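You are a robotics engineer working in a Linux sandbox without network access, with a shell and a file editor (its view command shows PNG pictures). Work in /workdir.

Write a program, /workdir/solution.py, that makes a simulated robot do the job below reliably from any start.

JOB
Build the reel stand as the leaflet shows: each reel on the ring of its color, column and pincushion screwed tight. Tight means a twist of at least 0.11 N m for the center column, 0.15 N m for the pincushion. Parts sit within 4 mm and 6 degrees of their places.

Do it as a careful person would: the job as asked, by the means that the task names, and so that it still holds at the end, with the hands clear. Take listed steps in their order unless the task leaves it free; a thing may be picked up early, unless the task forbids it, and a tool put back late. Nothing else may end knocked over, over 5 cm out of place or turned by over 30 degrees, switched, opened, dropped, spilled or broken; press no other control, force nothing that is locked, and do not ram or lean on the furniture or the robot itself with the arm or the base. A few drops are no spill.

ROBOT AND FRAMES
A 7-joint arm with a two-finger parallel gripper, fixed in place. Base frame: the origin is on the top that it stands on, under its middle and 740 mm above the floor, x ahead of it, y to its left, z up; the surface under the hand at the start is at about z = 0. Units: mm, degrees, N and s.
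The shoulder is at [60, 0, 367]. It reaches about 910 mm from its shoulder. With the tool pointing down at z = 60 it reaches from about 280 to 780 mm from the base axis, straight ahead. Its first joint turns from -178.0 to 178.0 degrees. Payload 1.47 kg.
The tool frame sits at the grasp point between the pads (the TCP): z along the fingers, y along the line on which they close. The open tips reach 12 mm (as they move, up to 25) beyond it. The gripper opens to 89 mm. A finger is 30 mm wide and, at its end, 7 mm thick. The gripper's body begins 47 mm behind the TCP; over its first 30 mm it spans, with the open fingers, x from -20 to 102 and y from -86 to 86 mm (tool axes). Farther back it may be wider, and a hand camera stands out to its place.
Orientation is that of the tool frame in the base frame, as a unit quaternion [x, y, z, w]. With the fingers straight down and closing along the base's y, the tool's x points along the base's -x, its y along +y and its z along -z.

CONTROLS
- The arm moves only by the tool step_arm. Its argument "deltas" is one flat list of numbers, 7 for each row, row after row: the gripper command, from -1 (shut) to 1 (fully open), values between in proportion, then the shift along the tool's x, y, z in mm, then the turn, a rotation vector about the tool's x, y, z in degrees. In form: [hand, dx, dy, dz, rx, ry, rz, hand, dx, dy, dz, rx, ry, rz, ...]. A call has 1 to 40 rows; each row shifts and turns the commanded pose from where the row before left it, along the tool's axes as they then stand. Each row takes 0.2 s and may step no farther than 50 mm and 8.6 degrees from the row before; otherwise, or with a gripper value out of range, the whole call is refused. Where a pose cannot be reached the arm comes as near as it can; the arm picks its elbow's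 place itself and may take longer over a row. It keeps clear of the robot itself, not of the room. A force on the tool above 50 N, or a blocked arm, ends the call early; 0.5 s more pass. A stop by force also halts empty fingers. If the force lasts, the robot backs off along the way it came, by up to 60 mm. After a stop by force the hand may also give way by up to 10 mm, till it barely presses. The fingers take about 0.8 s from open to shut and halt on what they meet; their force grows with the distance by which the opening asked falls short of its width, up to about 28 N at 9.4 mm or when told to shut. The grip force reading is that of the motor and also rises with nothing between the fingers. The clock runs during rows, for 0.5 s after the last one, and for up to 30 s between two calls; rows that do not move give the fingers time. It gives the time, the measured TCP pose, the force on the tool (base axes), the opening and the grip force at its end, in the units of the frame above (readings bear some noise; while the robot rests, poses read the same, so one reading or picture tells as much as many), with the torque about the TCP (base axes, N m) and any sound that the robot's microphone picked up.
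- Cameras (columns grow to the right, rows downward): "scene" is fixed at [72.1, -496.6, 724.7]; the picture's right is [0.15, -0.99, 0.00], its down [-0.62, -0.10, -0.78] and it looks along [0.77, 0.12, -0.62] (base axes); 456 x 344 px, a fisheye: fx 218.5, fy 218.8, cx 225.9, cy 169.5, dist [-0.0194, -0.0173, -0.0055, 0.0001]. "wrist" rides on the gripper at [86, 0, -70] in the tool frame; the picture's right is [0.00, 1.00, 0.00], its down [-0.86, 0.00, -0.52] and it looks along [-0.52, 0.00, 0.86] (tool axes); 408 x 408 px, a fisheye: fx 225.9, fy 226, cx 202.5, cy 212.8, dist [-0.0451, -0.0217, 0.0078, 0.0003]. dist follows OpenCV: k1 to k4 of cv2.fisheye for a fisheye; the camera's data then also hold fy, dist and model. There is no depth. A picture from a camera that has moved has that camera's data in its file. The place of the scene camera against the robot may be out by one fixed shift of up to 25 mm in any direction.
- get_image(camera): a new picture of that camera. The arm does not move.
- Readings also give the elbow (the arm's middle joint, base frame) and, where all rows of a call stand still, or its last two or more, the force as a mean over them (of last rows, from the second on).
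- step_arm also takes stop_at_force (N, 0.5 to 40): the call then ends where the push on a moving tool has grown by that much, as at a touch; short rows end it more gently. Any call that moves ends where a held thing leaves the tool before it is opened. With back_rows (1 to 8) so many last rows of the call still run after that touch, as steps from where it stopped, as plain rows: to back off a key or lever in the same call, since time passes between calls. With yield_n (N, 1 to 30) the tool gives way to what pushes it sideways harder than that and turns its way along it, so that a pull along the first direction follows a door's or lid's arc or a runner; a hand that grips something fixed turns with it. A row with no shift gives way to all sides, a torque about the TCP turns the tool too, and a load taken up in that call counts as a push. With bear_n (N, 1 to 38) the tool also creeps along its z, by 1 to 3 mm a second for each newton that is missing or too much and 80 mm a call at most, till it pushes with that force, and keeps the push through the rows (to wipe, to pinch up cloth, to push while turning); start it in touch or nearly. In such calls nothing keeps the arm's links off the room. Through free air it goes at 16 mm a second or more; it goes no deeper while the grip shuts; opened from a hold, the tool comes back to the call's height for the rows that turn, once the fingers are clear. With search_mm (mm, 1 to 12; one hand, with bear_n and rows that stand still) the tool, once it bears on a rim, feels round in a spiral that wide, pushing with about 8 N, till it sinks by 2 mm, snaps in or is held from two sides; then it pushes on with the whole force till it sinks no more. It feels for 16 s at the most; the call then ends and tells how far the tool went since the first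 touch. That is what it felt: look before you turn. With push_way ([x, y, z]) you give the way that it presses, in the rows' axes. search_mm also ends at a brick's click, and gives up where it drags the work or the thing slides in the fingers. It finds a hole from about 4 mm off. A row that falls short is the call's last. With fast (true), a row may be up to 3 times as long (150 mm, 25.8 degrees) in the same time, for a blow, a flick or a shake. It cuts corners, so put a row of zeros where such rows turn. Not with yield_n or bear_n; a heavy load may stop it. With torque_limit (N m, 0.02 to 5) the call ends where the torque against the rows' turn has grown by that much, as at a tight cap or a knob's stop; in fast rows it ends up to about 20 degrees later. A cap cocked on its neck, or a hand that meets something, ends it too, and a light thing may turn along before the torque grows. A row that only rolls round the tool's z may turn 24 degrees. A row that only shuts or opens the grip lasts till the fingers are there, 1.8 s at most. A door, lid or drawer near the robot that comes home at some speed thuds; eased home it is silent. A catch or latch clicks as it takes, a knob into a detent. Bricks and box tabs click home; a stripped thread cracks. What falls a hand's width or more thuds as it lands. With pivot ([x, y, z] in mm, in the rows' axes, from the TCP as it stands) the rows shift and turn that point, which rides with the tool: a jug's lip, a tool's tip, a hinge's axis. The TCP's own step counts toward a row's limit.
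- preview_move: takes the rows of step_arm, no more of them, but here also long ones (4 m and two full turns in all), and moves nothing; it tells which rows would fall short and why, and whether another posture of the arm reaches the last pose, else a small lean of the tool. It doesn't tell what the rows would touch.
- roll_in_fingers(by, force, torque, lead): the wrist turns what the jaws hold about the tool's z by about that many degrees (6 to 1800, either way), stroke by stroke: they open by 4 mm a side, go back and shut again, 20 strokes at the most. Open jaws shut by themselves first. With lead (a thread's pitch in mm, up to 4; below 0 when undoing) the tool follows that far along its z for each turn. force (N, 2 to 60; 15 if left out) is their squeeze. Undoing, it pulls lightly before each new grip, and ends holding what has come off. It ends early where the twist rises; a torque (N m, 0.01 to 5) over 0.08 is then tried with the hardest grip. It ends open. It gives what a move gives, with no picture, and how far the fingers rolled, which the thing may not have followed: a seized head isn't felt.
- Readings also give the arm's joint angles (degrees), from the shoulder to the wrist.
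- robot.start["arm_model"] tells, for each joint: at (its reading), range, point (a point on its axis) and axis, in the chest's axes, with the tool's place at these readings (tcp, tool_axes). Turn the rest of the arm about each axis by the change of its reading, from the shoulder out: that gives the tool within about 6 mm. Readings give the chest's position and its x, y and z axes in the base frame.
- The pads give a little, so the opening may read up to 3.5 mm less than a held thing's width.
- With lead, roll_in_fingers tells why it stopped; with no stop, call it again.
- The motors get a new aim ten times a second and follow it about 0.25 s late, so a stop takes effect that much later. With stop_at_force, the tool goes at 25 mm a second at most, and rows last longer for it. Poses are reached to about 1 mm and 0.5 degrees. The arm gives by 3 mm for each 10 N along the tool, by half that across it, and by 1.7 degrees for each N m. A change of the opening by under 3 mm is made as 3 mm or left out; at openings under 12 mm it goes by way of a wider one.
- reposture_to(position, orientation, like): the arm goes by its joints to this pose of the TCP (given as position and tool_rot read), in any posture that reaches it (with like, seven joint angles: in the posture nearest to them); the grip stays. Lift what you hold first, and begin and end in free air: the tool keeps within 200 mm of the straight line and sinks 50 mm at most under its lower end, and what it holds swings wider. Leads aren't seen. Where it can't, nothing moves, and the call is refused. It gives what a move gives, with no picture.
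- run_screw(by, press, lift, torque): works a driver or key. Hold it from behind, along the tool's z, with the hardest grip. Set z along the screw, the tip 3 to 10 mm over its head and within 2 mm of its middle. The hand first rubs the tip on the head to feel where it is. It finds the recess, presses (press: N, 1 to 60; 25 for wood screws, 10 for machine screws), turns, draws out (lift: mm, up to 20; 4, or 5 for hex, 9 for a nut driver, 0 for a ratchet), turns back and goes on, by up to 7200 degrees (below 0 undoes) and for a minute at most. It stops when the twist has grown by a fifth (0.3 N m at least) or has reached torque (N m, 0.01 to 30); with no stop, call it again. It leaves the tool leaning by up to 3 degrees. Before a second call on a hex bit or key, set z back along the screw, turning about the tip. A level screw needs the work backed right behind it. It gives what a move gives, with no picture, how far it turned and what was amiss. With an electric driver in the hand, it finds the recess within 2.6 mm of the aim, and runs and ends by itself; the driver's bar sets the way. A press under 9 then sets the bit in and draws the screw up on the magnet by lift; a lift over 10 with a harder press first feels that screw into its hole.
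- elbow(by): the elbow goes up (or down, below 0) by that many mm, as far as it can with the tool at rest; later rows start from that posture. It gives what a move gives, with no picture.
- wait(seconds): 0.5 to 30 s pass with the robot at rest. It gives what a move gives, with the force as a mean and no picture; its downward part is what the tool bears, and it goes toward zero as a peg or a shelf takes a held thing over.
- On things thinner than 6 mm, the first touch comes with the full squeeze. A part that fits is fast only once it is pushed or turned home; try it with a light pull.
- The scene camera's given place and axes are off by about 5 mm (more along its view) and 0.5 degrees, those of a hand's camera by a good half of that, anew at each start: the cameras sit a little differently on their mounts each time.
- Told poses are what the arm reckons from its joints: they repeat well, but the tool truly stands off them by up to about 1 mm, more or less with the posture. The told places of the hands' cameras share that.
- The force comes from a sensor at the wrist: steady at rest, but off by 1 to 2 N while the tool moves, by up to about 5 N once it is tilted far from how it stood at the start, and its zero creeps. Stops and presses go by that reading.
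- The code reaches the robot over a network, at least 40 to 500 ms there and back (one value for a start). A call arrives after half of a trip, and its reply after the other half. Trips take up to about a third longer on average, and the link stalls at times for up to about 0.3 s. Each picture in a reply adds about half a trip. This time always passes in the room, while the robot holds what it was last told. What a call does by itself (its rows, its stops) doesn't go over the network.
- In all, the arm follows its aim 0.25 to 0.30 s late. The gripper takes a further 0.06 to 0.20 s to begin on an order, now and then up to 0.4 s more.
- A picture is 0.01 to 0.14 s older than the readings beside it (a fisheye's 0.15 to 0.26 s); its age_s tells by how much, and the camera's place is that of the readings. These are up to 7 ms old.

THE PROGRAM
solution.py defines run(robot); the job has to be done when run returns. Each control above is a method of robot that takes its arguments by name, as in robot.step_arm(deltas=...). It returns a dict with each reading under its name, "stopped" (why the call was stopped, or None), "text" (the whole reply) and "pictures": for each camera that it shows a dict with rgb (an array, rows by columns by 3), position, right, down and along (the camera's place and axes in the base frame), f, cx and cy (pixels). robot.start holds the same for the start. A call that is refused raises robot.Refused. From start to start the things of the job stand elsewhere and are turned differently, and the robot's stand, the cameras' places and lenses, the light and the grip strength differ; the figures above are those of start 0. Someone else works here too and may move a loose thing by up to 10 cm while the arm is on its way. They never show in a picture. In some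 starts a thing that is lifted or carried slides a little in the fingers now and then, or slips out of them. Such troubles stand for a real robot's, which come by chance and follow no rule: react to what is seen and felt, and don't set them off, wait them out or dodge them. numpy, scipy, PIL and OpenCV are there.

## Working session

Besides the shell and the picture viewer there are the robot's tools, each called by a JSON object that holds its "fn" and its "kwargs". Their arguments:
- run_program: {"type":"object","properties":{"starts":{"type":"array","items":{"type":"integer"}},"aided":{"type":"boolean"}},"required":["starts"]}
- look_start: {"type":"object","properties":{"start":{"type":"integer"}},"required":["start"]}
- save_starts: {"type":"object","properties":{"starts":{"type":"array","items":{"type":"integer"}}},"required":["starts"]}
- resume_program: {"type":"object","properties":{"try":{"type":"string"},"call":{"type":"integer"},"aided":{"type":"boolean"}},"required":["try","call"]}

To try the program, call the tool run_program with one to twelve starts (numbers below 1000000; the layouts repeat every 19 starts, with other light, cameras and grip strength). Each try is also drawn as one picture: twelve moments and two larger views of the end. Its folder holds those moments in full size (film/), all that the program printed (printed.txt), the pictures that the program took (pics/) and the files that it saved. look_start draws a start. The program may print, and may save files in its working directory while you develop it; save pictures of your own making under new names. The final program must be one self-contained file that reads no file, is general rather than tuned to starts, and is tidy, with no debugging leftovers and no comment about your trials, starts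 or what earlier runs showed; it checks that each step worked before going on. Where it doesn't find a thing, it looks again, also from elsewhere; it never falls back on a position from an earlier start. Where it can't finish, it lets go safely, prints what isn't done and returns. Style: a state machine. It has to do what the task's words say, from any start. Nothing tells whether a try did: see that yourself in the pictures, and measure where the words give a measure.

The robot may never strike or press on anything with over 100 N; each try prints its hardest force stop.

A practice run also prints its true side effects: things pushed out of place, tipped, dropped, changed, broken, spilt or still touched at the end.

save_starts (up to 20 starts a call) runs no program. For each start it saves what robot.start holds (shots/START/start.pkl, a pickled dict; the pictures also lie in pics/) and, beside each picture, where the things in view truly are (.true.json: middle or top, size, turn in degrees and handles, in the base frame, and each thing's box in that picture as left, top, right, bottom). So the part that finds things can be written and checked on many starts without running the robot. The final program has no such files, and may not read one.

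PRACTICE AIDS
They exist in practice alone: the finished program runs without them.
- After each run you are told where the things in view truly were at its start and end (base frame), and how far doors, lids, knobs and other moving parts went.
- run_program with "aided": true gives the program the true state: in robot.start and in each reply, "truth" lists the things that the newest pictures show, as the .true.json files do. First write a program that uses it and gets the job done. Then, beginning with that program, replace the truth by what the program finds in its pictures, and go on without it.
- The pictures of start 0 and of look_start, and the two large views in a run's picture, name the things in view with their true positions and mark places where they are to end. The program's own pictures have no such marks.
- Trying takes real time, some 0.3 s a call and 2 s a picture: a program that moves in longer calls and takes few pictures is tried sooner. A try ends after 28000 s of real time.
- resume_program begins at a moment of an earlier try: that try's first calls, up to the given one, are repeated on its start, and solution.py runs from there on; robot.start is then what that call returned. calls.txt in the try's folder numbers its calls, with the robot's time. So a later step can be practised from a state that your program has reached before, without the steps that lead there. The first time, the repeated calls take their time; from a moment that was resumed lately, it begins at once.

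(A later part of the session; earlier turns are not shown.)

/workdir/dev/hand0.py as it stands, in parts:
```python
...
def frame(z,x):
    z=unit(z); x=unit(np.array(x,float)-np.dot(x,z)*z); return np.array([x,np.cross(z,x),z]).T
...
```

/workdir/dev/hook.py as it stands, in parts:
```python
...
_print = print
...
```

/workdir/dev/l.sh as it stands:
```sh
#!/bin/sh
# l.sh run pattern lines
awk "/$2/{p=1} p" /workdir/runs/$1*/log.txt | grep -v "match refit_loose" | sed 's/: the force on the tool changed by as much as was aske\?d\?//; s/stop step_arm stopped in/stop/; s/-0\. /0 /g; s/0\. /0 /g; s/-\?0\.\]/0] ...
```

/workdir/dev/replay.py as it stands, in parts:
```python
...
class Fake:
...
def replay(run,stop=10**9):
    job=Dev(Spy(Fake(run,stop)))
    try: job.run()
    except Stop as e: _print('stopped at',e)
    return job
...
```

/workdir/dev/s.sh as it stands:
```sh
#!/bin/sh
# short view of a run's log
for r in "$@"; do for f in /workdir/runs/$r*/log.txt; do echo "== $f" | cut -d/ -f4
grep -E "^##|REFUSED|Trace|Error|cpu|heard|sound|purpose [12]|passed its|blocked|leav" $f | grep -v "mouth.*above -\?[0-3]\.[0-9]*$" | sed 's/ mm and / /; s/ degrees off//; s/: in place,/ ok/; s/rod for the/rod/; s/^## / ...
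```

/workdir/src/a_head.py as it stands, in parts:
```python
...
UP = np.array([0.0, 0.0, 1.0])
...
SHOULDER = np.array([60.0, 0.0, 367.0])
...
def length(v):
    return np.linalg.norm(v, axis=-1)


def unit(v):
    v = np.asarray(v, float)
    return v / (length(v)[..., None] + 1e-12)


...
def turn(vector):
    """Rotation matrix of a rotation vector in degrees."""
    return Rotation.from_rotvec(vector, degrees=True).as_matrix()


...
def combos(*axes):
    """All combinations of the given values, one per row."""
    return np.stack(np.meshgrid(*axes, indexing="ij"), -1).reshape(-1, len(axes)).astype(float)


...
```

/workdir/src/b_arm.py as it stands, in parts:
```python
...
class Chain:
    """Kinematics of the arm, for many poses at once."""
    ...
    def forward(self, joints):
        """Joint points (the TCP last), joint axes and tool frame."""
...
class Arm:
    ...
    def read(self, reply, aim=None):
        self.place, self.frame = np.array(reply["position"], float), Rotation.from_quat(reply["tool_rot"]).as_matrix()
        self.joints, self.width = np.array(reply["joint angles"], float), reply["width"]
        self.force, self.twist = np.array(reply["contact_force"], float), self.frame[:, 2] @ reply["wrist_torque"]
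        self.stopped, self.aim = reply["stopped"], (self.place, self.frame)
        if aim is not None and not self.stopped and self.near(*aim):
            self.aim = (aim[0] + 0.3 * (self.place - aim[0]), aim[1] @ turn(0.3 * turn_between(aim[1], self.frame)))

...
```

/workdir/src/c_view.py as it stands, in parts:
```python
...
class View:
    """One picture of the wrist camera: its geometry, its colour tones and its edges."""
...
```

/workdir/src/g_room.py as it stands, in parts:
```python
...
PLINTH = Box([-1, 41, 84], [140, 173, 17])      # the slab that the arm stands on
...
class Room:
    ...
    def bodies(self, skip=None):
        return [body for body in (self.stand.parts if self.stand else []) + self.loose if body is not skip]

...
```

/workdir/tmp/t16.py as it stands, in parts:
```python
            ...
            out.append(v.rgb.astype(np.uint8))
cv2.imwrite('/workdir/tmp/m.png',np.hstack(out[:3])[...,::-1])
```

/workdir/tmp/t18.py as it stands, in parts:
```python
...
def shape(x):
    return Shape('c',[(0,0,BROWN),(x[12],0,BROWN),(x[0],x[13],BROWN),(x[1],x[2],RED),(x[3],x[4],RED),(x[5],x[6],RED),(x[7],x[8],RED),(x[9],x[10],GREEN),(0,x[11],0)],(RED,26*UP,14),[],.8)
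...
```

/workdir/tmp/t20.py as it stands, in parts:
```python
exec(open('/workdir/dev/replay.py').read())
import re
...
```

{"fn": "run_program", "kwargs": {"starts": [2,10,11,12,13,14], "aided": true}}

```text
start 2: the program ran to its end; ended at 1412 s after 816 calls; force stops 0; side effects: none; picture: runs/024_start2/film.png
truly, at the start (base frame, mm): brass rod middle [523.0, 127.0, 52.0], turned 45.0 degrees; cotton reel middle [513.0, 246.0, 23.0], turned 37.0 degrees; brass rod middle [488.0, 92.0, 52.0], turned 45.0 degrees; cotton reel middle [317.0, 103.0, 23.0], turned 135.0 degrees; brass rod middle [453.0, 57.0, 52.0], turned 45.0 degrees; cotton reel middle [572.0, 203.0, 23.0], turned 173.0 degrees; top plate middle [105.0, -245.0, 26.0], turned -132.0 degrees; thimble middle [86.0, -159.0, 19.0], turned 48.0 degrees; center column middle [241.0, -294.0, 13.0], turned 126.0 degrees; pincushion middle [150.0, -129.0, 31.0], turned 48.0 degrees; reel board middle [460.0, 120.0, 16.0], turned -135.0 degrees; small neck band middle [635.0, 69.0, 2.0], its own corners [[554.0, 37.0, 1.0], [600.0, -10.0, 1.0], [603.0, -11.0, 2.0], [555.0, 35.0, 3.0]], 56% lying open; stand foot middle [290.0, -35.0, 21.0], turned -135.0 degrees; grey cardigan middle [639.0, 363.0, 28.0], its own corners (two of the hem, then the upper outer ends) [[697.0, 410.0, 3.0], [633.0, 258.0, 3.0], [600.0, 326.0, 5.0], [600.0, 405.0, 2.0]], the middle of its top edge [699.0, 342.0, 2.0], 16% lying open
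truly, at the end (base frame, mm): cotton reel middle [299.0, 8.0, 49.0], turned 101.0 degrees; brass rod middle [300.0, 7.0, 54.0], turned 38.0 degrees; cotton reel middle [315.0, -62.0, 49.0], turned 36.0 degrees; cotton reel middle [247.0, -41.0, 49.0], turned 129.0 degrees; top plate middle [288.0, -32.0, 95.0], turned -142.0 degrees; thimble middle [243.0, 16.0, 37.0], turned -111.0 degrees; center column middle [287.0, -32.0, 71.0], turned 78.0 degrees; pincushion middle [287.0, -32.0, 127.0], turned -42.0 degrees; stand foot middle [287.0, -32.0, 21.0], turned -137.0 degrees; reel board middle [460.0, 120.0, 16.0], turned -135.0 degrees; top parts board middle [136.0, -211.0, 9.0], turned -132.0 degrees
The reel stand is built.

start 10: the program ran to its end; ended at 838 s after 443 calls; force stops 0; side effects: none; picture: runs/024_start10/film.png
truly, at the start (base frame, mm): brass rod middle [660.0, -330.0, 52.0], turned 0.0 degrees; cotton reel middle [747.0, -308.0, 23.0], turned 13.0 degrees; brass rod middle [610.0, -330.0, 52.0], turned 0.0 degrees; cotton reel middle [491.0, -398.0, 17.0], turned 101.0 degrees; brass rod middle [560.0, -330.0, 52.0], turned 0.0 degrees; cotton reel middle [627.0, -263.0, 31.0], turned 111.0 degrees; top plate middle [97.0, -284.0, 26.0], turned 177.0 degrees; thimble middle [151.0, -215.0, 19.0], turned -3.0 degrees; center column middle [250.0, -405.0, 13.0], turned -44.0 degrees; pincushion middle [214.0, -245.0, 31.0], turned -3.0 degrees
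truly, at the end (base frame, mm): brass rod middle [342.0, -260.0, 54.0], turned 80.0 degrees; cotton reel middle [747.0, -308.0, 23.0], turned 13.0 degrees; brass rod middle [416.0, -260.0, 54.0], turned -9.0 degrees; cotton reel middle [603.0, -137.0, 17.0], turned 75.0 degrees; brass rod middle [380.0, -321.0, 54.0], turned 50.0 degrees; cotton reel middle [627.0, -263.0, 31.0], turned 111.0 degrees; top plate middle [97.0, -284.0, 26.0], turned 177.0 degrees; thimble middle [150.0, -214.0, 19.0], turned -3.0 degrees; center column middle [380.0, -280.0, 71.0], turned 71.0 degrees; pincushion middle [214.0, -244.0, 31.0], turned -3.0 degrees; reel board middle [610.0, -290.0, 16.0], turned -180.0 degrees; stand foot middle [380.0, -280.0, 21.0], turned 180.0 degrees
Not done: green reel, red reel, blue reel, thimble, top plate, pincushion.

start 11: the program ran to its end; ended at 154 s after 114 calls; force stops 0; side effects: none; picture: runs/024_start11/film.png
truly, at the start (base frame, mm): brass rod middle [594.0, 198.0, 52.0], turned 45.0 degrees; cotton reel middle [511.0, 185.0, 31.0], turned 62.0 degrees; brass rod middle [559.0, 162.0, 52.0], turned 45.0 degrees; cotton reel middle [681.0, 168.0, 19.0], turned -108.0 degrees; brass rod middle [523.0, 127.0, 52.0], turned 45.0 degrees; cotton reel middle [469.0, 266.0, 26.0], turned 178.0 degrees; top plate middle [180.0, -173.0, 26.0], turned -127.0 degrees; thimble middle [153.0, -89.0, 19.0], turned 53.0 degrees; center column middle [215.0, -265.0, 21.0], turned 172.0 degrees; pincushion middle [214.0, -54.0, 31.0], turned 53.0 degrees; stand leaflet middle [364.0, -331.0, 133.0], turned -137.0 degrees; stand foot middle [361.0, 35.0, 21.0], turned -135.0 degrees; top parts board middle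 [207.0, -137.0, 9.0], turned -127.0 degrees
truly, at the end (base frame, mm): brass rod middle [594.0, 198.0, 52.0], turned 45.0 degrees; cotton reel middle [511.0, 185.0, 31.0], turned 62.0 degrees; brass rod middle [559.0, 162.0, 52.0], turned 45.0 degrees; cotton reel middle [681.0, 168.0, 19.0], turned -108.0 degrees; brass rod middle [523.0, 127.0, 52.0], turned 45.0 degrees; cotton reel middle [469.0, 266.0, 26.0], turned 178.0 degrees; top plate middle [180.0, -173.0, 26.0], turned -127.0 degrees; thimble middle [153.0, -89.0, 19.0], turned 53.0 degrees; center column middle [525.0, -103.0, 13.0], turned -110.0 degrees; pincushion middle [214.0, -54.0, 31.0], turned 53.0 degrees; stand leaflet middle [361.0, -337.0, 133.0], turned -137.0 degrees; stand foot middle [361.0, 35.0, 21.0], turned -135.0 degrees; top parts board middle [207.0, -137.0, 9.0], turned -127.0 degrees; reel board middle [530.0, 191.0, 16.0], turned -135.0 degrees
Not done: centre column, rod for the green reel, rod for the red reel, rod for the blue reel, green reel, red reel, blue reel, thimble, top plate, pincushion.

start 12: the program ran to its end; ended at 876 s after 548 calls; force stops 0; side effects: rs green is still touched; picture: runs/024_start12/film.png
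truly, at the start (base frame, mm): brass rod middle [560.0, -330.0, 52.0], turned 0.0 degrees; cotton reel middle [511.0, -172.0, 23.0], turned 178.0 degrees; brass rod middle [510.0, -330.0, 52.0], turned 0.0 degrees; cotton reel middle [436.0, -186.0, 17.0], turned -171.0 degrees; brass rod middle [460.0, -330.0, 52.0], turned 0.0 degrees; cotton reel middle [504.0, -276.0, 31.0], turned -132.0 degrees; top plate middle [-1.0, -308.0, 26.0], turned 179.0 degrees; thimble middle [50.0, -237.0, 19.0], turned -1.0 degrees; center column middle [249.0, -407.0, 13.0], turned -89.0 degrees; pincushion middle [115.0, -265.0, 31.0], turned -1.0 degrees; reel board middle [510.0, -290.0, 16.0], turned -180.0 degrees; stand foot middle [280.0, -280.0, 21.0], turned 180.0 degrees; grey cardigan middle [809.0, -245.0, 28.0], its own corners (two of the hem, then the upper outer ends) [[883.0, -253.0, 3.0], [730.0, -315.0, 3.0], [754.0, -244.0, 5.0], [811.0, -188.0, 2.0]], the middle of its top edge [836.0, -303.0, 2.0], 16% lying open; small neck band middle [597.0, -450.0, 2.0], its own corners [[518.0, -415.0, 1.0], [517.0, -481.0, 1.0], [518.0, -484.0, 2.0], [518.0, -418.0, 3.0]], 56% lying open
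truly, at the end (base frame, mm): brass rod middle [242.0, -260.0, 54.0], turned 80.0 degrees; cotton reel middle [511.0, -172.0, 23.0], turned 178.0 degrees; brass rod middle [315.0, -259.0, 54.0], turned 0.0 degrees; cotton reel middle [461.0, 181.0, 260.0], turned 127.0 degrees; brass rod middle [280.0, -321.0, 54.0], turned 50.0 degrees; cotton reel middle [504.0, -276.0, 31.0], turned -132.0 degrees; top plate middle [-1.0, -308.0, 26.0], turned 179.0 degrees; thimble middle [50.0, -237.0, 19.0], turned -1.0 degrees; center column middle [280.0, -280.0, 71.0], turned 178.0 degrees; pincushion middle [115.0, -265.0, 31.0], turned -1.0 degrees
Not done: green reel, red reel, blue reel, thimble, top plate, pincushion.

start 13: the program ran to its end; ended at 1343 s after 721 calls; force stops 0; side effects: none; picture: runs/024_start13/film.png
truly, at the start (base frame, mm): brass rod middle [660.0, -330.0, 52.0], turned 0.0 degrees; cotton reel middle [651.0, -189.0, 23.0], turned 113.0 degrees; brass rod middle [610.0, -330.0, 52.0], turned 0.0 degrees; cotton reel middle [486.0, -224.0, 17.0], turned 90.0 degrees; brass rod middle [560.0, -330.0, 52.0], turned 0.0 degrees; cotton reel middle [725.0, -255.0, 23.0], turned 148.0 degrees; top plate middle [101.0, -282.0, 26.0], turned -172.0 degrees; thimble middle [140.0, -203.0, 19.0], turned 8.0 degrees; center column middle [209.0, -357.0, 21.0], turned 176.0 degrees; pincushion middle [208.0, -221.0, 31.0], turned 8.0 degrees; stand foot middle [380.0, -280.0, 21.0], turned -180.0 degrees; top parts board middle [145.0, -275.0, 9.0], turned -172.0 degrees; reel board middle [610.0, -290.0, 16.0], turned 180.0 degrees; stand leaflet middle [122.0, -523.0, 133.0], turned -177.0 degrees
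truly, at the end (base frame, mm): cotton reel middle [415.0, -258.0, 49.0], turned -106.0 degrees; cotton reel middle [344.0, -260.0, 49.0], turned 25.0 degrees; top plate middle [380.0, -279.0, 95.0], turned 180.0 degrees; thimble middle [380.0, -215.0, 37.0], turned 114.0 degrees; center column middle [380.0, -280.0, 71.0], turned 156.0 degrees; pincushion middle [380.0, -280.0, 127.0], turned -33.0 degrees; stand foot middle [380.0, -280.0, 21.0], turned 180.0 degrees; reel board middle [610.0, -290.0, 16.0], turned -180.0 degrees; top parts board middle [145.0, -275.0, 9.0], turned -172.0 degrees
The reel stand is built.

start 14: the program ran to its end; ended at 1209 s after 744 calls; force stops 0; side effects: none; picture: runs/024_start14/film.png
truly, at the start (base frame, mm): brass rod middle [280.0, 510.0, 52.0], turned 90.0 degrees; cotton reel middle [174.0, 466.0, 31.0], turned -152.0 degrees; brass rod middle [280.0, 460.0, 52.0], turned 90.0 degrees; cotton reel middle [241.0, 390.0, 31.0], turned -136.0 degrees; brass rod middle [280.0, 410.0, 52.0], turned 90.0 degrees; cotton reel middle [215.0, 584.0, 17.0], turned -173.0 degrees; top plate middle [250.0, -55.0, 26.0], turned -90.0 degrees; thimble middle [178.0, -5.0, 19.0], turned 90.0 degrees; center column middle [373.0, -11.0, 13.0], turned 144.0 degrees; pincushion middle [357.0, 86.0, 28.0], turned 11.0 degrees; stand foot middle [230.0, 230.0, 21.0], turned -90.0 degrees; reel board middle [240.0, 460.0, 16.0], turned -90.0 degrees; top parts board middle [250.0, -10.0, 9.0], turned -90.0 degrees; stand leaflet middle [505.0, -8.0, 133.0], turned -94.0 degrees; small neck band middle [400.0, 548.0, 2.0], its own corners [[365.0, 468.0, 1.0], [431.0, 468.0, 1.0], [434.0, 469.0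, 2.0], [367.0, 468.0, 3.0]], 56% lying open
truly, at the end (base frame, mm): brass rod middle [210.0, 194.0, 54.0], turned 160.0 degrees; cotton reel middle [210.0, 264.0, 49.0], turned 173.0 degrees; brass rod middle [209.0, 263.0, 54.0], turned 92.0 degrees; cotton reel middle [269.0, 230.0, 49.0], turned -144.0 degrees; brass rod middle [270.0, 230.0, 54.0], turned -24.0 degrees; cotton reel middle [210.0, 194.0, 49.0], turned 76.0 degrees; top plate middle [250.0, -55.0, 26.0], turned -90.0 degrees; thimble middle [178.0, -5.0, 19.0], turned 90.0 degrees; center column middle [230.0, 230.0, 71.0], turned -33.0 degrees; pincushion middle [357.0, 86.0, 28.0], turned 11.0 degrees; orange shorts middle [175.0, -295.0, 42.0], its own corners (two of the hem, then the upper outer ends) [[127.0, -267.0, 1.0], [161.0, -351.0, 1.0], [213.0, -319.0, 4.0], [212.0, -269.0, 1.0]], the middle of its top edge [249.0, -275.0, 2.0], 19% lying open
Not done: thimble, top plate, pincushion.
```

```bash
cd /workdir; dev/s.sh 024
```

```text
024_start10
REFUSED reposture_to it found no way there; nothing moved;P 2 [ -68. 26. 2. 132. -1. 22. -111.];heard: thud;centre column: the arm was stopped (the held thing left the tool; the commanded pose is no;P 1 [-12. 48. -1. 132. 5. -45. 1.];BADFIT [ 1 0 -2];centre column ok, 0.32 N m;rod green reel ok;rod red reel ok;rod blue reel ok 1.4 4.2;P 2 [-44. 44. 0. 101. 0. 35. -55.];SLID [ 8 0 24] left 8;green reel: it does not touch the table;SLID [ 6 0 -10] left 12;green reel: there is no room to put it down;SLID [ 6 1 -10] left 12;green reel: there is no room to put it down;2 SLID [ 6 0 -10] left 11;green reel: it does not touch the table;SLID [ 6 0 -11] left 12;green reel: there is no room to put it down;SLID [ 6 0 -11] left 12;green reel: there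 is no room to put it down;SLID [ 6 0 -10] left 12;green reel: there is no room to put it down;SLID [ 6 0 -11] left 12;SLID [ 6 1 -11] left 12;green reel: it does not touch the table;SLID [ 6 0 -10] left 12;green reel: there is no room to put it down;2 SLID [ 6 0 -10] left 12;green reel: it does not touch the table;SLID [ 6 0 -10] left 12;green reel: there is no room to put it down;Not done: green reel, red reel, blue reel, thimble, top plate, pincushion.;cpu 51;
024_start11
2  REFUSED reposture_to it found no way there; nothing moved;P 2 [-53. 11. -5. 162. 3. 6. 38.];stop reposture_to the arm was blocked (forearm on something outside); the commanded pose ;centre column: the arm was stopped (the arm was blocked (forearm on something outside); th;stop step_arm stopped in row 4: the arm was blocked (forearm on something outside); [ 508;centre column: the arm was stopped (stopped in row 4: the arm was blocked (forearm on some;stop step_arm stopped in row 3: the arm was blocked (forearm on something outside); [ 504;centre column: the arm was stopped (stopped in row 3: the arm was blocked (forearm on some;stop step_arm stopped in row 3: the arm was blocked (forearm on something outside); [ 499;centre column: the arm was stopped (stopped in row 3: the arm was blocked (forearm on some;stop step_arm stopped in row 3: the arm was blocked (forearm on something outside); [ 495;centre column: the arm was stopped (stopped in row 3: the arm was blocked (forearm on some;stop step_arm stopped in row 3: the arm was blocked (forearm on something outside); [ 491;centre column: the arm was stopped (stopped in row 3: the arm was blocked (forearm on some;stop step_arm stopped in row 3: the arm was blocked (forearm on something outside); [ 487;centre column: the arm was stopped (stopped in row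 3: the arm was blocked (forearm on some;stop step_arm stopped in row 3: the arm was blocked (forearm on something outside); [ 483;centre column: the arm was stopped (stopped in row 3: the arm was blocked (forearm on some;centre column: there is no room to put it down;stop reposture_to the arm was blocked (forearm on something outside); the commanded pose ;centre column: the arm was stopped (the arm was blocked (forearm on something outside); th;centre column: there is no room to put it down;Not done: centre column, rod green reel, rod for the red reel, rod for the blue reel, gree;cpu 23;
024_start12
4  REFUSED reposture_to it found no way there; nothing moved;P 2 [-64. 28. 0. 131. 0. 21. -65.];P 1 [-61. 47. 1. 134. 1. -47. -1.];centre column ok, 0.25 N m;rod green reel ok;rod red reel ok;rod blue reel ok 1.9 3.5;P 2 [ -45. 36. 7. 113. 20. 56. -152.];P 1 [ -8. 46. 2. 136. 0. -47. -2.];11 green reel: it does not touch the table;Not done: green reel, red reel, blue reel, thimble, top plate, pincushion.;cpu 47;
024_start13
4  REFUSED reposture_to it found no way there; nothing moved;P 1 [-49. 33. -7. 163. 16. -49. 31.];centre column ok, 0.30 N m;rod green reel ok;rod red reel ok;rod blue reel ok 2.2 3.9;P 2 [-22. 39. -2. 107. -6. 47. -20.];P 1 [ 26. 49. -19. 133. 28. -39. 32.];green reel ok;red reel ok;blue reel ok;thimble ok;top plate ok;pincushion ok, 0.42 N m;The reel stand is built.;cpu 68;
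024_start14
REFUSED reposture_to it found no way there; nothing moved;P 2 [ -1. 11. -2. 160. -1. 9. -56.];P 1 [ 39. 45. 3. 145. 1. -56. -2.];centre column ok, 0.30 N m;rod green reel ok;rod red reel ok;rod blue reel ok;green reel ok;red reel ok;P 1 [ 56. 50. 13. 126. -15. -39. -25.];blue reel ok;REFUSED reposture_to it found no way there; nothing moved;thimble: it is not to be seen;6 thimble: no clear way for the arm;thimble: it is not to be seen;Not done: thimble, top plate, pincushion.;cpu 124;
024_start2
REFUSED reposture_to it found no way there; nothing moved;P 2 [-68. 20. 7. 167. 2. -27. -98.];P 1 [ 41. 48. 3. 133. 2. -46. -3.];centre column ok, 0.27 N m;rod green reel ok;rod red reel ok;rod blue reel ok;green reel ok;red reel ok;blue reel ok;P 1 [-84. 7. -5. 162. 6. 42. 2.];P 1 [-11. 27. -1. 134. 1. 19. 90.];thimble ok;top plate ok;P 1 [-42. 7. 1. 160. -21. 42. -10.];pincushion ok, 0.43 N m;The reel stand is built.;cpu 77;
```

```bash
cd /workdir; dev/l.sh 024_start11 "find_foot" 40 | cut -c1-220; cat > tmp/t21.py <<'E'
exec(open('/workdir/dev/replay.py').read())
run=sys.argv[1]; job=replay(run,int(sys.argv[2])); room=job.room; g=room.ground
im=cv2.cvtColor((g.bare*150+40).astype(np.uint8),cv2.COLOR_GRAY2BGR); Z=6; im=cv2.resize(im,None,fx=Z,fy=Z,interpolation=0)
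def px(p): return tuple((((p-g.corner)[1::-1]/10+.5)*Z).astype(int))
for s in g.spots: cv2.circle(im,px(s),1,(0,160,0),-1)
for b in room.bodies(): cv2.circle(im,px(b.middle),int(b.shape.radius*Z/10)+1,(0,0,255),1)
for b in [PLINTH,room.leaflet,*room.walls]+[room.rack]*bool(room.rack):
    P=b.middle+(combos([-1,1],[-1,1],[-1,1])*b.half)@b.frame.T; cv2.polylines(im,[cv2.convexHull(np.array([px(p) for p in P]))],True,(255,128,0),1)
cv2.circle(im,px(SHOULDER),4,(0,255,255),-1); cv2.circle(im,px(job.arm.place),4,(255,0,255),-1)
cv2.imwrite('/workdir/tmp/m.png',im[::-1,::-1])
E
export OMP_NUM_THREADS=1 OPENBLAS_NUM_THREADS=1; python3 tmp/t21.py 024_start12 60
```

```text
[0 0s] find_foot centre column
 REFUSED reposture_to it found no way there; nothing moved
 find foot [(0.98, [362, 36, 13], 0), (0.38, [657, 132, 13], 0)]
 REFUSED reposture_to it found no way there; nothing moved
[16 18s] measure_foot centre column
 mount [1.46, 0.36, 6.21, -0.17, -0.12, 0.27] 10 T[-0.3 0.2 -0.4] tilt 0/0 [(array([ 298.5, -261.8, 0 ]), 313)]
[37 42s] survey centre column
 find pincushion [(0.87, [213, -55, 31], 0)]
 find top plate [(0.84, [180, -173, 26], 0)]
 find green reel [(0.76, [679, 169, 18], 89), (0.41, [390, 10, 26], 51), (0.34, [679, 166, 49], 0)]
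 find red reel [(0.85, [511, 185, 31], 0)]
 find blue reel [(0.75, [468, 266, 28], 13), (0.46, [327, 26, 49], 0), (0.23, [58, 186, 49], 0)]
 find rod [(0.5, [594, 198, 51], 0), (0.49, [523, 127, 51], 0), (0.49, [559, 163, 51], 0)]
 find centre column [(0.75, [215, -266, 20], 90)]
 find thimble [(0.43, [152, -91, 19], 0), (0.4, [50, 230, 14], 22), (0.38, [668, 385, 15], 21)]
 loose [('pinc', [213, -55, 31], 0), ('top ', [180, -173, 26], 0), ('gree', [679, 169, 18], 89), ('red ', [511, 185, 31], 0), ('blue', [468, 266, 28],
[57 65s] begin_step centre column
[57 65s] locate centre column
 find centre column [(0.72, [215, -266, 20], 91)]
[68 92s] pick centre column
 part [ 214.7 -266. 20 ] T[-0.3 -1. -1. ] tilt 91/90
 match pick centre column 0.78
 held [ 6.1 0 13.9] 89.80 w 25.60 purpose 2 [-53. 11. -5. 162. 3. 6. 38.]
[80 110s] set_down centre column
 inhand [0 0 0] [ 0 0 0] m 0.76 T[ 0.1 -0.3 -1. ] tilt 91/90
 stop reposture_to the arm was blocked (forearm on something outside); the commanded pose [ 510 -164.2 299.7] [-0.1 0.2 -0.6] [-0.03, -0.02, 0.0] 25.2
## centre column: the arm was stopped (the arm was blocked (forearm on something outside); the commanded pose is now the measured one)
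[85 118s] recover centre column
 stop row 4: the arm was blocked (forearm on something outside); [ 508.1 -162.1 325. ] [ 0.1 0 -0.5] [-0.01, 0.01, 0.01] 25.20
## centre column: the arm was stopped (stopped in row 4: the arm was blocked (forearm on something outside); the commanded pose is now the measured on
[87 121s] recover centre column
 stop row 3: the arm was blocked (forearm on something outside); [ 504.5 -160.8 323.5] [-0.1 0.1 -0.6] [-0.02, -0.02, 0.0] 25.20
## centre column: the arm was stopped (stopped in row 3: the arm was blocked (forearm on something outside); the commanded pose is now the measured on
[89 123s] recover centre column
 stop row 3: the arm was blocked (forearm on something outside); [ 499.8 -158.7 322.5] [-0.1 0 -0.6] [0.0, -0.02, 0.01] 25.20
## centre column: the arm was stopped (stopped in row 3: the arm was blocked (forearm on something outside); the commanded pose is now the measured on
[91 125s] recover centre column
 stop row 3: the arm was blocked (forearm on something outside); [ 495.9 -157.3 321.2] [ 0 0 -0.5] [0.0, 0.0, 0.0] 25.20
## centre column: the arm was stopped (stopped in row 3: the arm was blocked (forearm on something outside); the commanded pose is now the measured on
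[93 127s] recover centre column
stopped at 60 step_arm
```

View /workdir/tmp/m.png

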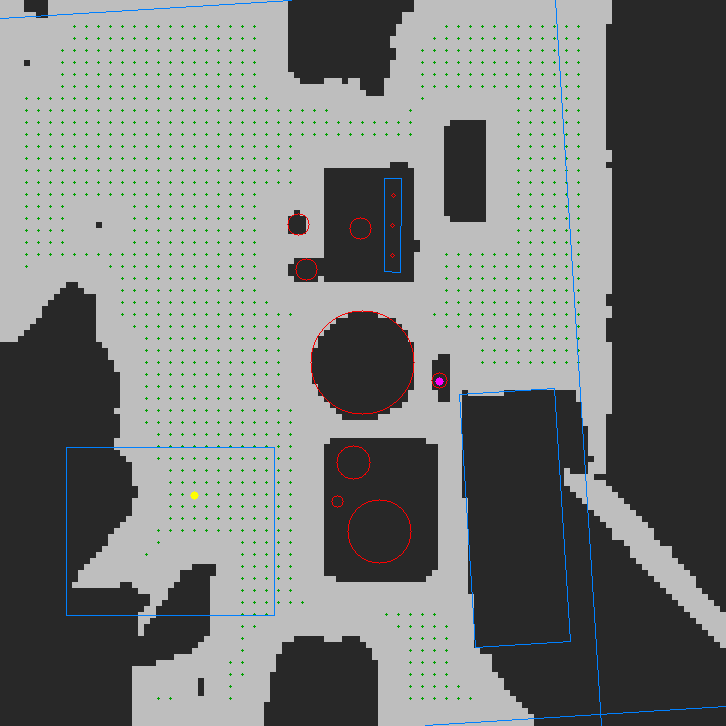

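View /workdir/runs/024_start11/film.png

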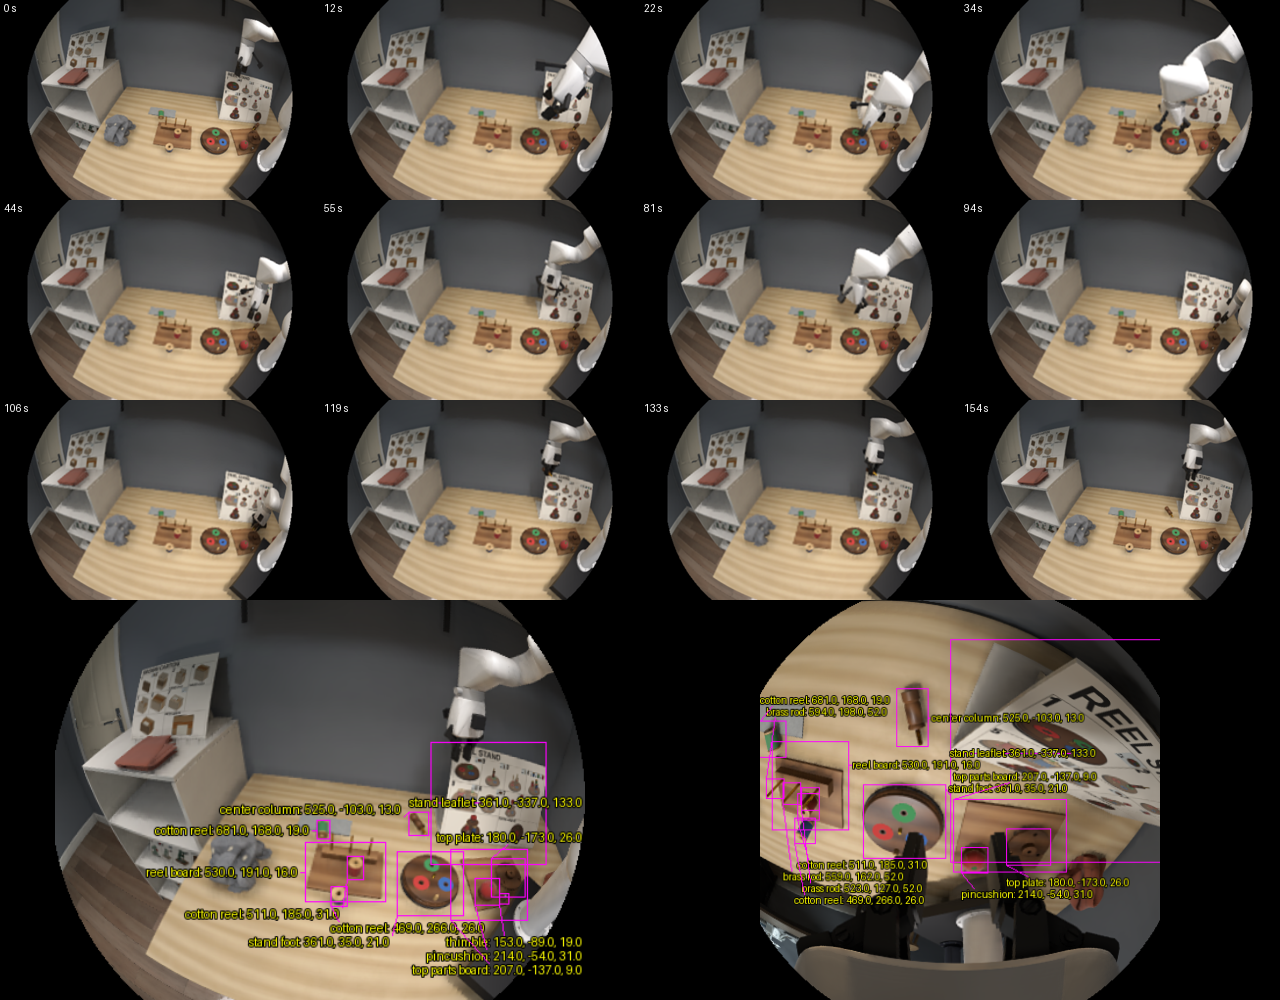

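```bash
cd /workdir; export OMP_NUM_THREADS=1 OPENBLAS_NUM_THREADS=1; cat > tmp/t22.py <<'E'
exec(open('/workdir/dev/replay.py').read())
f=Fake('024_start11'); ch=Chain(f.start['arm_model']); foot=np.array([361,35,0.]); F=turn(-45*UP); n=0
_print(ch.points)
for name,r in f.rec:
    if isinstance(r,str): continue
    n+=1
    if n>79 and 'joint angles' in r and (r['stopped'] or n<86):
        p=ch.forward(np.array([r['joint angles']]))[0][0]; _print(n,name[:4],np.round(r['joint angles']),*[((p[k]-foot)@F).round() for k in (3,5,6,7)],bool(r['stopped']))
# highest wrist point per depth, over all good calls
import collections
H=collections.defaultdict(float)
for d in sorted(glob.glob('/workdir/runs/02[014]_*/rec.pkl')):
    f=Fake(d.split('/')[-2]); ft=None
    for name,r in f.rec:
        if not isinstance(r,str):
            for t in r.get('truth') or []:
                if t['name']=='stand foot' and ft is None: ft=t
    J=np.array([r['joint angles'] for _,r in f.rec if not isinstance(r,str) and 'joint angles' in r and not r['stopped']])
    P=(ch.forward(J)[0][:,[3,5]]-np.array(ft['centre'])*[1,1,0])@turn((ft['yaw']+90)*UP)
    for x,y,z in P.reshape(-1,3): H[int(x//40*40)]=max(H[int(x//40*40)],z)
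_print({k:round(H[k]) for k in sorted(H) if k>-200})
E
python3 tmp/t22.py; cat start0/pics/000_scene.json | tr -d ' \n' | cut -c1-500
```

```text
[[  60.     0.   367. ]
 [  60.     0.   367. ]
 [  60.    -0.   660. ]
 [ 112.5    0.   660. ]
 [  34.9   -0.  1002.5]
 [  34.9   -0.  1002.5]
 [ -41.     0.  1099.5]
 [ -41.    -0.  1249.3]]
80 step [-53.  11.  -5. 162.   3.   6.  38.] [ -83. -257.  645.] [  30. -287.  314.] [ 104. -308.  218.] [ 105. -310.   68.] False
81 step [-53.  11.  -5. 162.   3.   6.  38.] [ -83. -257.  645.] [  30. -288.  314.] [ 104. -309.  218.] [ 106. -311.   68.] False
83 repo [-57. -33.  -5. 150.   3.  62.  38.] [-301. -218.  642.] [  27. -307.  554.] [ 102. -322.  457.] [ 106. -310.  308.] False
84 repo [-32.  -8.  -3. 130.   1.  58.  19.] [-179. -238.  665.] [ 149. -182.  554.] [ 225. -168.  458.] [ 227. -164.  308.] False
85 repo [-24.   3.   4. 118.  -1.  59.   8.] [-125. -209.  657.] [176. -66. 546.] [245. -34. 449.] [246. -36. 299.] True
87 step [-23.   2.   4. 115.  -1.  64.   8.] [-132. -212.  658.] [176. -65. 572.] [244. -34. 475.] [244. -36. 325.] True
89 step [-23.   2.   4. 115.  -1.  65.   8.] [-132. -211.  658.] [176. -65. 572.] [242. -34. 473.] [239. -37. 324.] True
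91 step [-23.   2.   4. 115.  -1.  66.   8.] [-132. -211.  658.] [176. -65. 572.] [241. -35. 472.] [235. -39. 322.] True
93 step [-23.   2.   4. 115.  -1.  67.   8.] [-132. -211.  658.] [176. -65. 572.] [239. -35. 471.] [231. -40. 321.] True
95 step [-23.   2.   4. 115.  -1.  68.   8.] [-132. -211.  658.] [176. -65. 572.] [237. -37. 470.] [227. -43. 320.] True
97 step [-23.   2.   4. 115.  -1.  69.   8.] [-132. -211.  658.] [176. -65. 572.] [235. -37. 468.] [223. -44. 319.] True
99 step [-23.   2.   4. 115.  -1.  70.   8.] [-132. -211.  658.] [176. -65. 572.] [234. -38. 467.] [219. -46. 319.] True
104 repo [-23.   1.   4. 118.  -1.  67.   8.] [-137. -213.  659.] [167. -65. 563.] [226. -37. 459.] [213. -45. 310.] True
108 step [-22.  18.   2. 128.  -2.  39.   9.] [ -58. -179.  628.] [168. -67. 385.] [227. -37. 280.] [213. -45. 132.] True
{-160: 664, -120: 657, -80: 645, -40: 623, 0: 594, 40: 612, 80: 600, 120: 554, 160: 572, 200: 461, 240: 528, 280: 383}
{"position":[72.1,-496.6,724.7],"right":[0.154,-0.9881,0.0],"down":[-0.6173,-0.0962,-0.7808],"along":[0.7715,0.1203,-0.6248],"f":218.5,"cx":225.9,"cy":169.5,"fy":218.8,"dist":[-0.0194,-0.0173,-0.0055,0.0001],"model":"fisheye","age_s":0.188}
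```

```bash
cd /workdir; export OMP_NUM_THREADS=1 OPENBLAS_NUM_THREADS=1; cat > tmp/t23.py <<'E'
exec(open('/workdir/dev/replay.py').read())
import json
ims=[]; cams=[]
for run in ['024_start14','024_start12','024_start11','020_start19','024_start2','021_start7']:
    f=Fake(run); p=f.start['pictures']['scene']
    ft=[t for _,r in f.rec if not isinstance(r,str) for t in r.get('truth') or [] if t['name']=='stand foot'][0]
    F=turn((ft['yaw']+90)*UP); o=np.array(ft['centre'])*[1,1,0]
    v=View(p,88,np.zeros(6)); _print(run,(v.eye-o)@F); cams.append((v,o,F))
    ims.append(cv2.resize(np.clip(p['rgb'][:230,:,::-1]*1.6,0,255).astype(np.uint8),None,fx=1.4,fy=1.4,interpolation=cv2.INTER_CUBIC))
cv2.imwrite('/workdir/tmp/m.png',np.vstack([np.hstack(ims[k:k+2]) for k in (0,2,4)]))
E
python3 tmp/t23.py
```

```text
024_start14 [  9.6 273.1 562. ]
024_start12 [195.1 -57.1 568.9]
024_start11 [-406.4  233.5  565. ]
020_start19 [  99.9 -213.7  570.4]
024_start2 [ 139.9 -477.9  577.5]
021_start7 [ 222.  -450.5  579.7]
```

View /workdir/tmp/m.png

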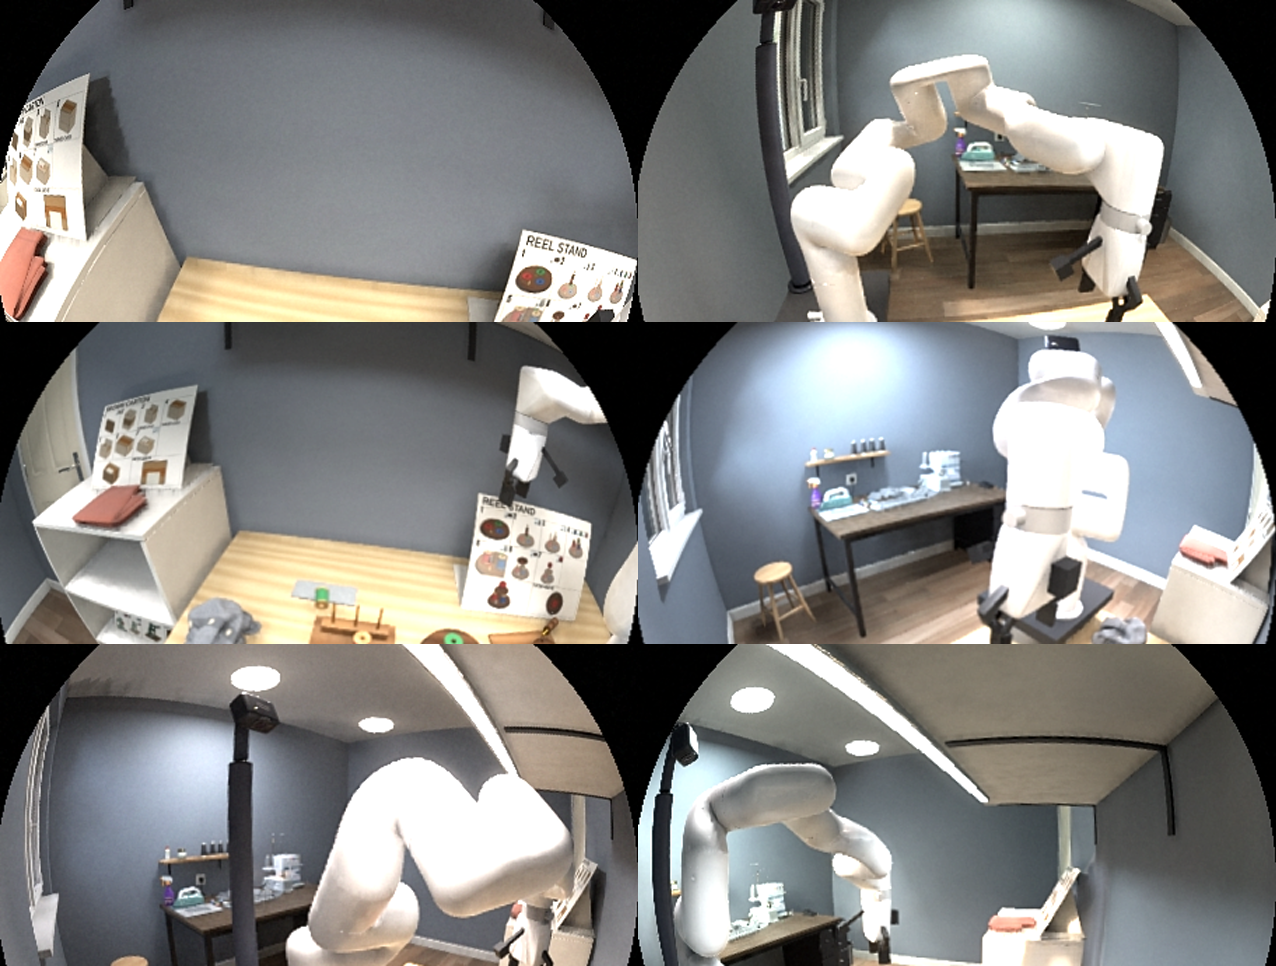

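```bash
cd /workdir; export OMP_NUM_THREADS=1 OPENBLAS_NUM_THREADS=1; cat >> tmp/t23.py <<'E'
def ray(c,px):
    v,o,F=cams[c]; off=(np.array(px)-v.middle)/v.focal; th=np.linspace(0,1.5,200); t=np.interp(length(off),th*np.polyval(v.bend,th**2),th)
    return (v.eye-o)@F,(v.frame@[*(unit(off)*np.sin(t)),np.cos(t)])@F
def at(c,px,k,val):
    e,d=ray(c,px); return e+d*(val-e[k])/d[k]
b=at(5,(377,73.6),0,398); _print('bracket corner',b,'low end',at(5,(381,136),0,398),'front end',at(5,(220.7,70),1,b[1]))
c=at(5,(327,115),0,400); _print('far back',c,'far front',at(5,(248.6,113.6),1,c[1]))
_print('bracket low ends',at(2,(228/1.4,(348-322)/1.4),0,398),at(2,(472/1.4,(360-322)/1.4),0,398))
for d in sorted(glob.glob('/workdir/runs/02[14]_*/rec.pkl')):
    run=d.split('/')[-2]; f=Fake(run); ft=[t for _,r in f.rec if not isinstance(r,str) for t in r.get('truth') or [] if t['name']=='stand foot'][0]
    F=turn((ft['yaw']+90)*UP); o=np.array(ft['centre'])*[1,1,0]
    _print(run,'J1',(SHOULDER-o)@F,'start tcp',(f.start['position']-o)@F,'scene',(f.start['pictures']['scene']['position']-o)@F)
E
python3 tmp/t23.py | tail -n +7
```

```text
bracket corner [ 398.  -106.5  715.4] low end [398.  -99.1 607. ] front end [ 122.9 -106.5  714.2]
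far back [400.  381.5 712.4] far front [ 94.9 381.5 714.2]
bracket low ends [398.  639.3 615.3] [398.  -1. 613.]
021_start10 J1 [-280. -320.  367.] start tcp [-343.4   97.4  331. ] scene [ 215.4 -148.6  556.7]
021_start11 J1 [-188.1 -237.6  367. ] start tcp [186.7 -79.8 333.4] scene [-406.4  233.5  565. ]
021_start2 J1 [-187.4 -137.9  367. ] start tcp [126.3 218.1 252.1] scene [ 139.9 -477.9  577.5]
021_start5 J1 [-237.6 -137.2  367. ] start tcp [ 74.2 118.2 282.9] scene [ 216.2 -369.3  558.5]
021_start7 J1 [-237.6 -237.6  367. ] start tcp [-196.1  247.6  297.8] scene [ 222.  -450.5  579.7]
021_start9 J1 [-280. -270.  367.] start tcp [117.4  -1.8 295.7] scene [-761.3   83.7  725.8]
024_start10 J1 [-280. -320.  367.] start tcp [-343.4   97.4  331. ] scene [ 215.4 -148.6  556.7]
024_start11 J1 [-188.1 -237.6  367. ] start tcp [186.7 -79.8 333.4] scene [-406.4  233.5  565. ]
024_start12 J1 [-280. -220.  367.] start tcp [-137.2  234.6  248.7] scene [195.1 -57.1 568.9]
024_start13 J1 [-280. -320.  367.] start tcp [ -3.5 -27.4 328.2] scene [-766.1   40.8  728.7]
024_start14 J1 [-170. -230.  367.] start tcp [ 46.8  12.  276.1] scene [  9.6 273.1 562. ]
024_start2 J1 [-187.4 -137.9  367. ] start tcp [126.3 218.1 252.1] scene [ 139.9 -477.9  577.5]
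```

```bash
cd /workdir; export OMP_NUM_THREADS=1 OPENBLAS_NUM_THREADS=1; cat >> tmp/t23.py <<'E'
_print('corners',at(2,((115-55)/1.162,(933-600)/1.162),2,0),at(2,(237/1.4,(531-322)/1.4),2,0))
E
python3 tmp/t23.py | tail -1; dev/l.sh 024_start10 "begin_step green" 22; dev/l.sh 024_start14 "begin_step thimble" 24;  grep -E "find thimble" runs/024_start14/log.txt | head -3
```

```text
corners [-410.9  807.9    0. ] [405.6 679.3   0. ]
[346 680s] begin_step green reel
[346 680s] locate green reel
 stand [0.1 0 ] -0.10 m 0.91 True T[ 0.1 -0.3 -0.4] tilt 0/0
 find green reel [(0.84, [491, -398, 16], 90), (0.36, [389, -322, 49], 0)]
[358 698s] pick green reel
 part [ 490.8 -398.1 16.2] T[-0.2 -0.1 -0.8] tilt 90/90
 match pick green reel 0.90
 held [16.8 0 8.8] 90.20 w 34.30 purpose 2 [-44. 44. 0 101. 0 35. -55.]
[370 723s] set_down green reel
 inhand [0 0 0] [0 0 0] m 0.79 T[-0.6 0.2 -1. ] tilt 90/90
## SLID [ 8 0 24] left 8
 inhand [ 5.1 0 31. ] [ -0.1 -24. -0.3] m 0.58 T[-2.6 0.3 -7.4] tilt 66/44
## green reel: it does not touch the table
[380 742s] recover green reel
[382 745s] set_down green reel
## SLID [ 6 0 -10] left 12
 inhand [ 0 0 0] [0 0 0] m 0.67 T[ -1.2 0.7 -11.5] tilt 90/81
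## green reel: there is no room to put it down
[384 746s] recover green reel
[386 750s] set_down green reel
## SLID [ 6 1 -10] left 12
 inhand [0 0 0] [ 0 0 0] m 0.69 T[ -0.8 0.8 -11.5] tilt 90/81
[539 889s] begin_step thimble
[539 889s] locate thimble
 find thimble [(0.53, [178, -5, 19], 0), (0.35, [174, 21, 10], 97), (0.29, [184, -5, 38], 96)]
[550 902s] locate thimble
[550 902s] seek thimble
 find thimble [(0.62, [177, -5, 19], 0), (0.38, [-42, -167, 37], 0), (0.38, [-95, -166, 19], 0)]
[560 915s] locate thimble
[560 915s] seek thimble
 find thimble [(0.53, [177, -5, 19], 0), (0.28, [182, -24, 17], 96), (0.24, [273, -297, 37], 0)]
[571 931s] locate thimble
[571 931s] seek thimble
 find thimble [(0.57, [182, 674, 37], 97), (0.53, [451, 210, 14], 24), (0.47, [451, 228, 35], 96)]
[581 949s] locate thimble
 find thimble [(0.36, [334, 620, 34], 96), (0.32, [242, 681, 8], 96), (0.24, [314, 546, 37], 0)]
[592 969s] locate thimble
[592 969s] seek thimble
 find thimble [(0.52, [329, 458, 33], 95), (0.49, [493, 423, 37], 0), (0.48, [493, 285, 37], 0)]
[602 985s] locate thimble
 find thimble [(0.22, [375, 481, 7], 93), (0.21, [355, 582, 34], 91), (0.19, [421, 477, 5], 96)]
[612 1001s] locate thimble
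[612 1001s] seek thimble
[612 1001s] seek thimble
 find thimble [(0.54, [315, 575, 37], 0), (0.53, [-162, 417, 35], 98), (0.52, [-158, 432, 37], 0)]
[621 1015s] locate thimble
   find thimble [(0.59, [178, -5, 19], 0), (0.38, [-89, 182, 14], 23), (0.26, [-100, 175, 11], 0)]
   find thimble [(0.53, [178, -5, 19], 0), (0.35, [174, 21, 10], 97), (0.29, [184, -5, 38], 96)]
   find thimble [(0.62, [177, -5, 19], 0), (0.38, [-42, -167, 37], 0), (0.38, [-95, -166, 19], 0)]
```

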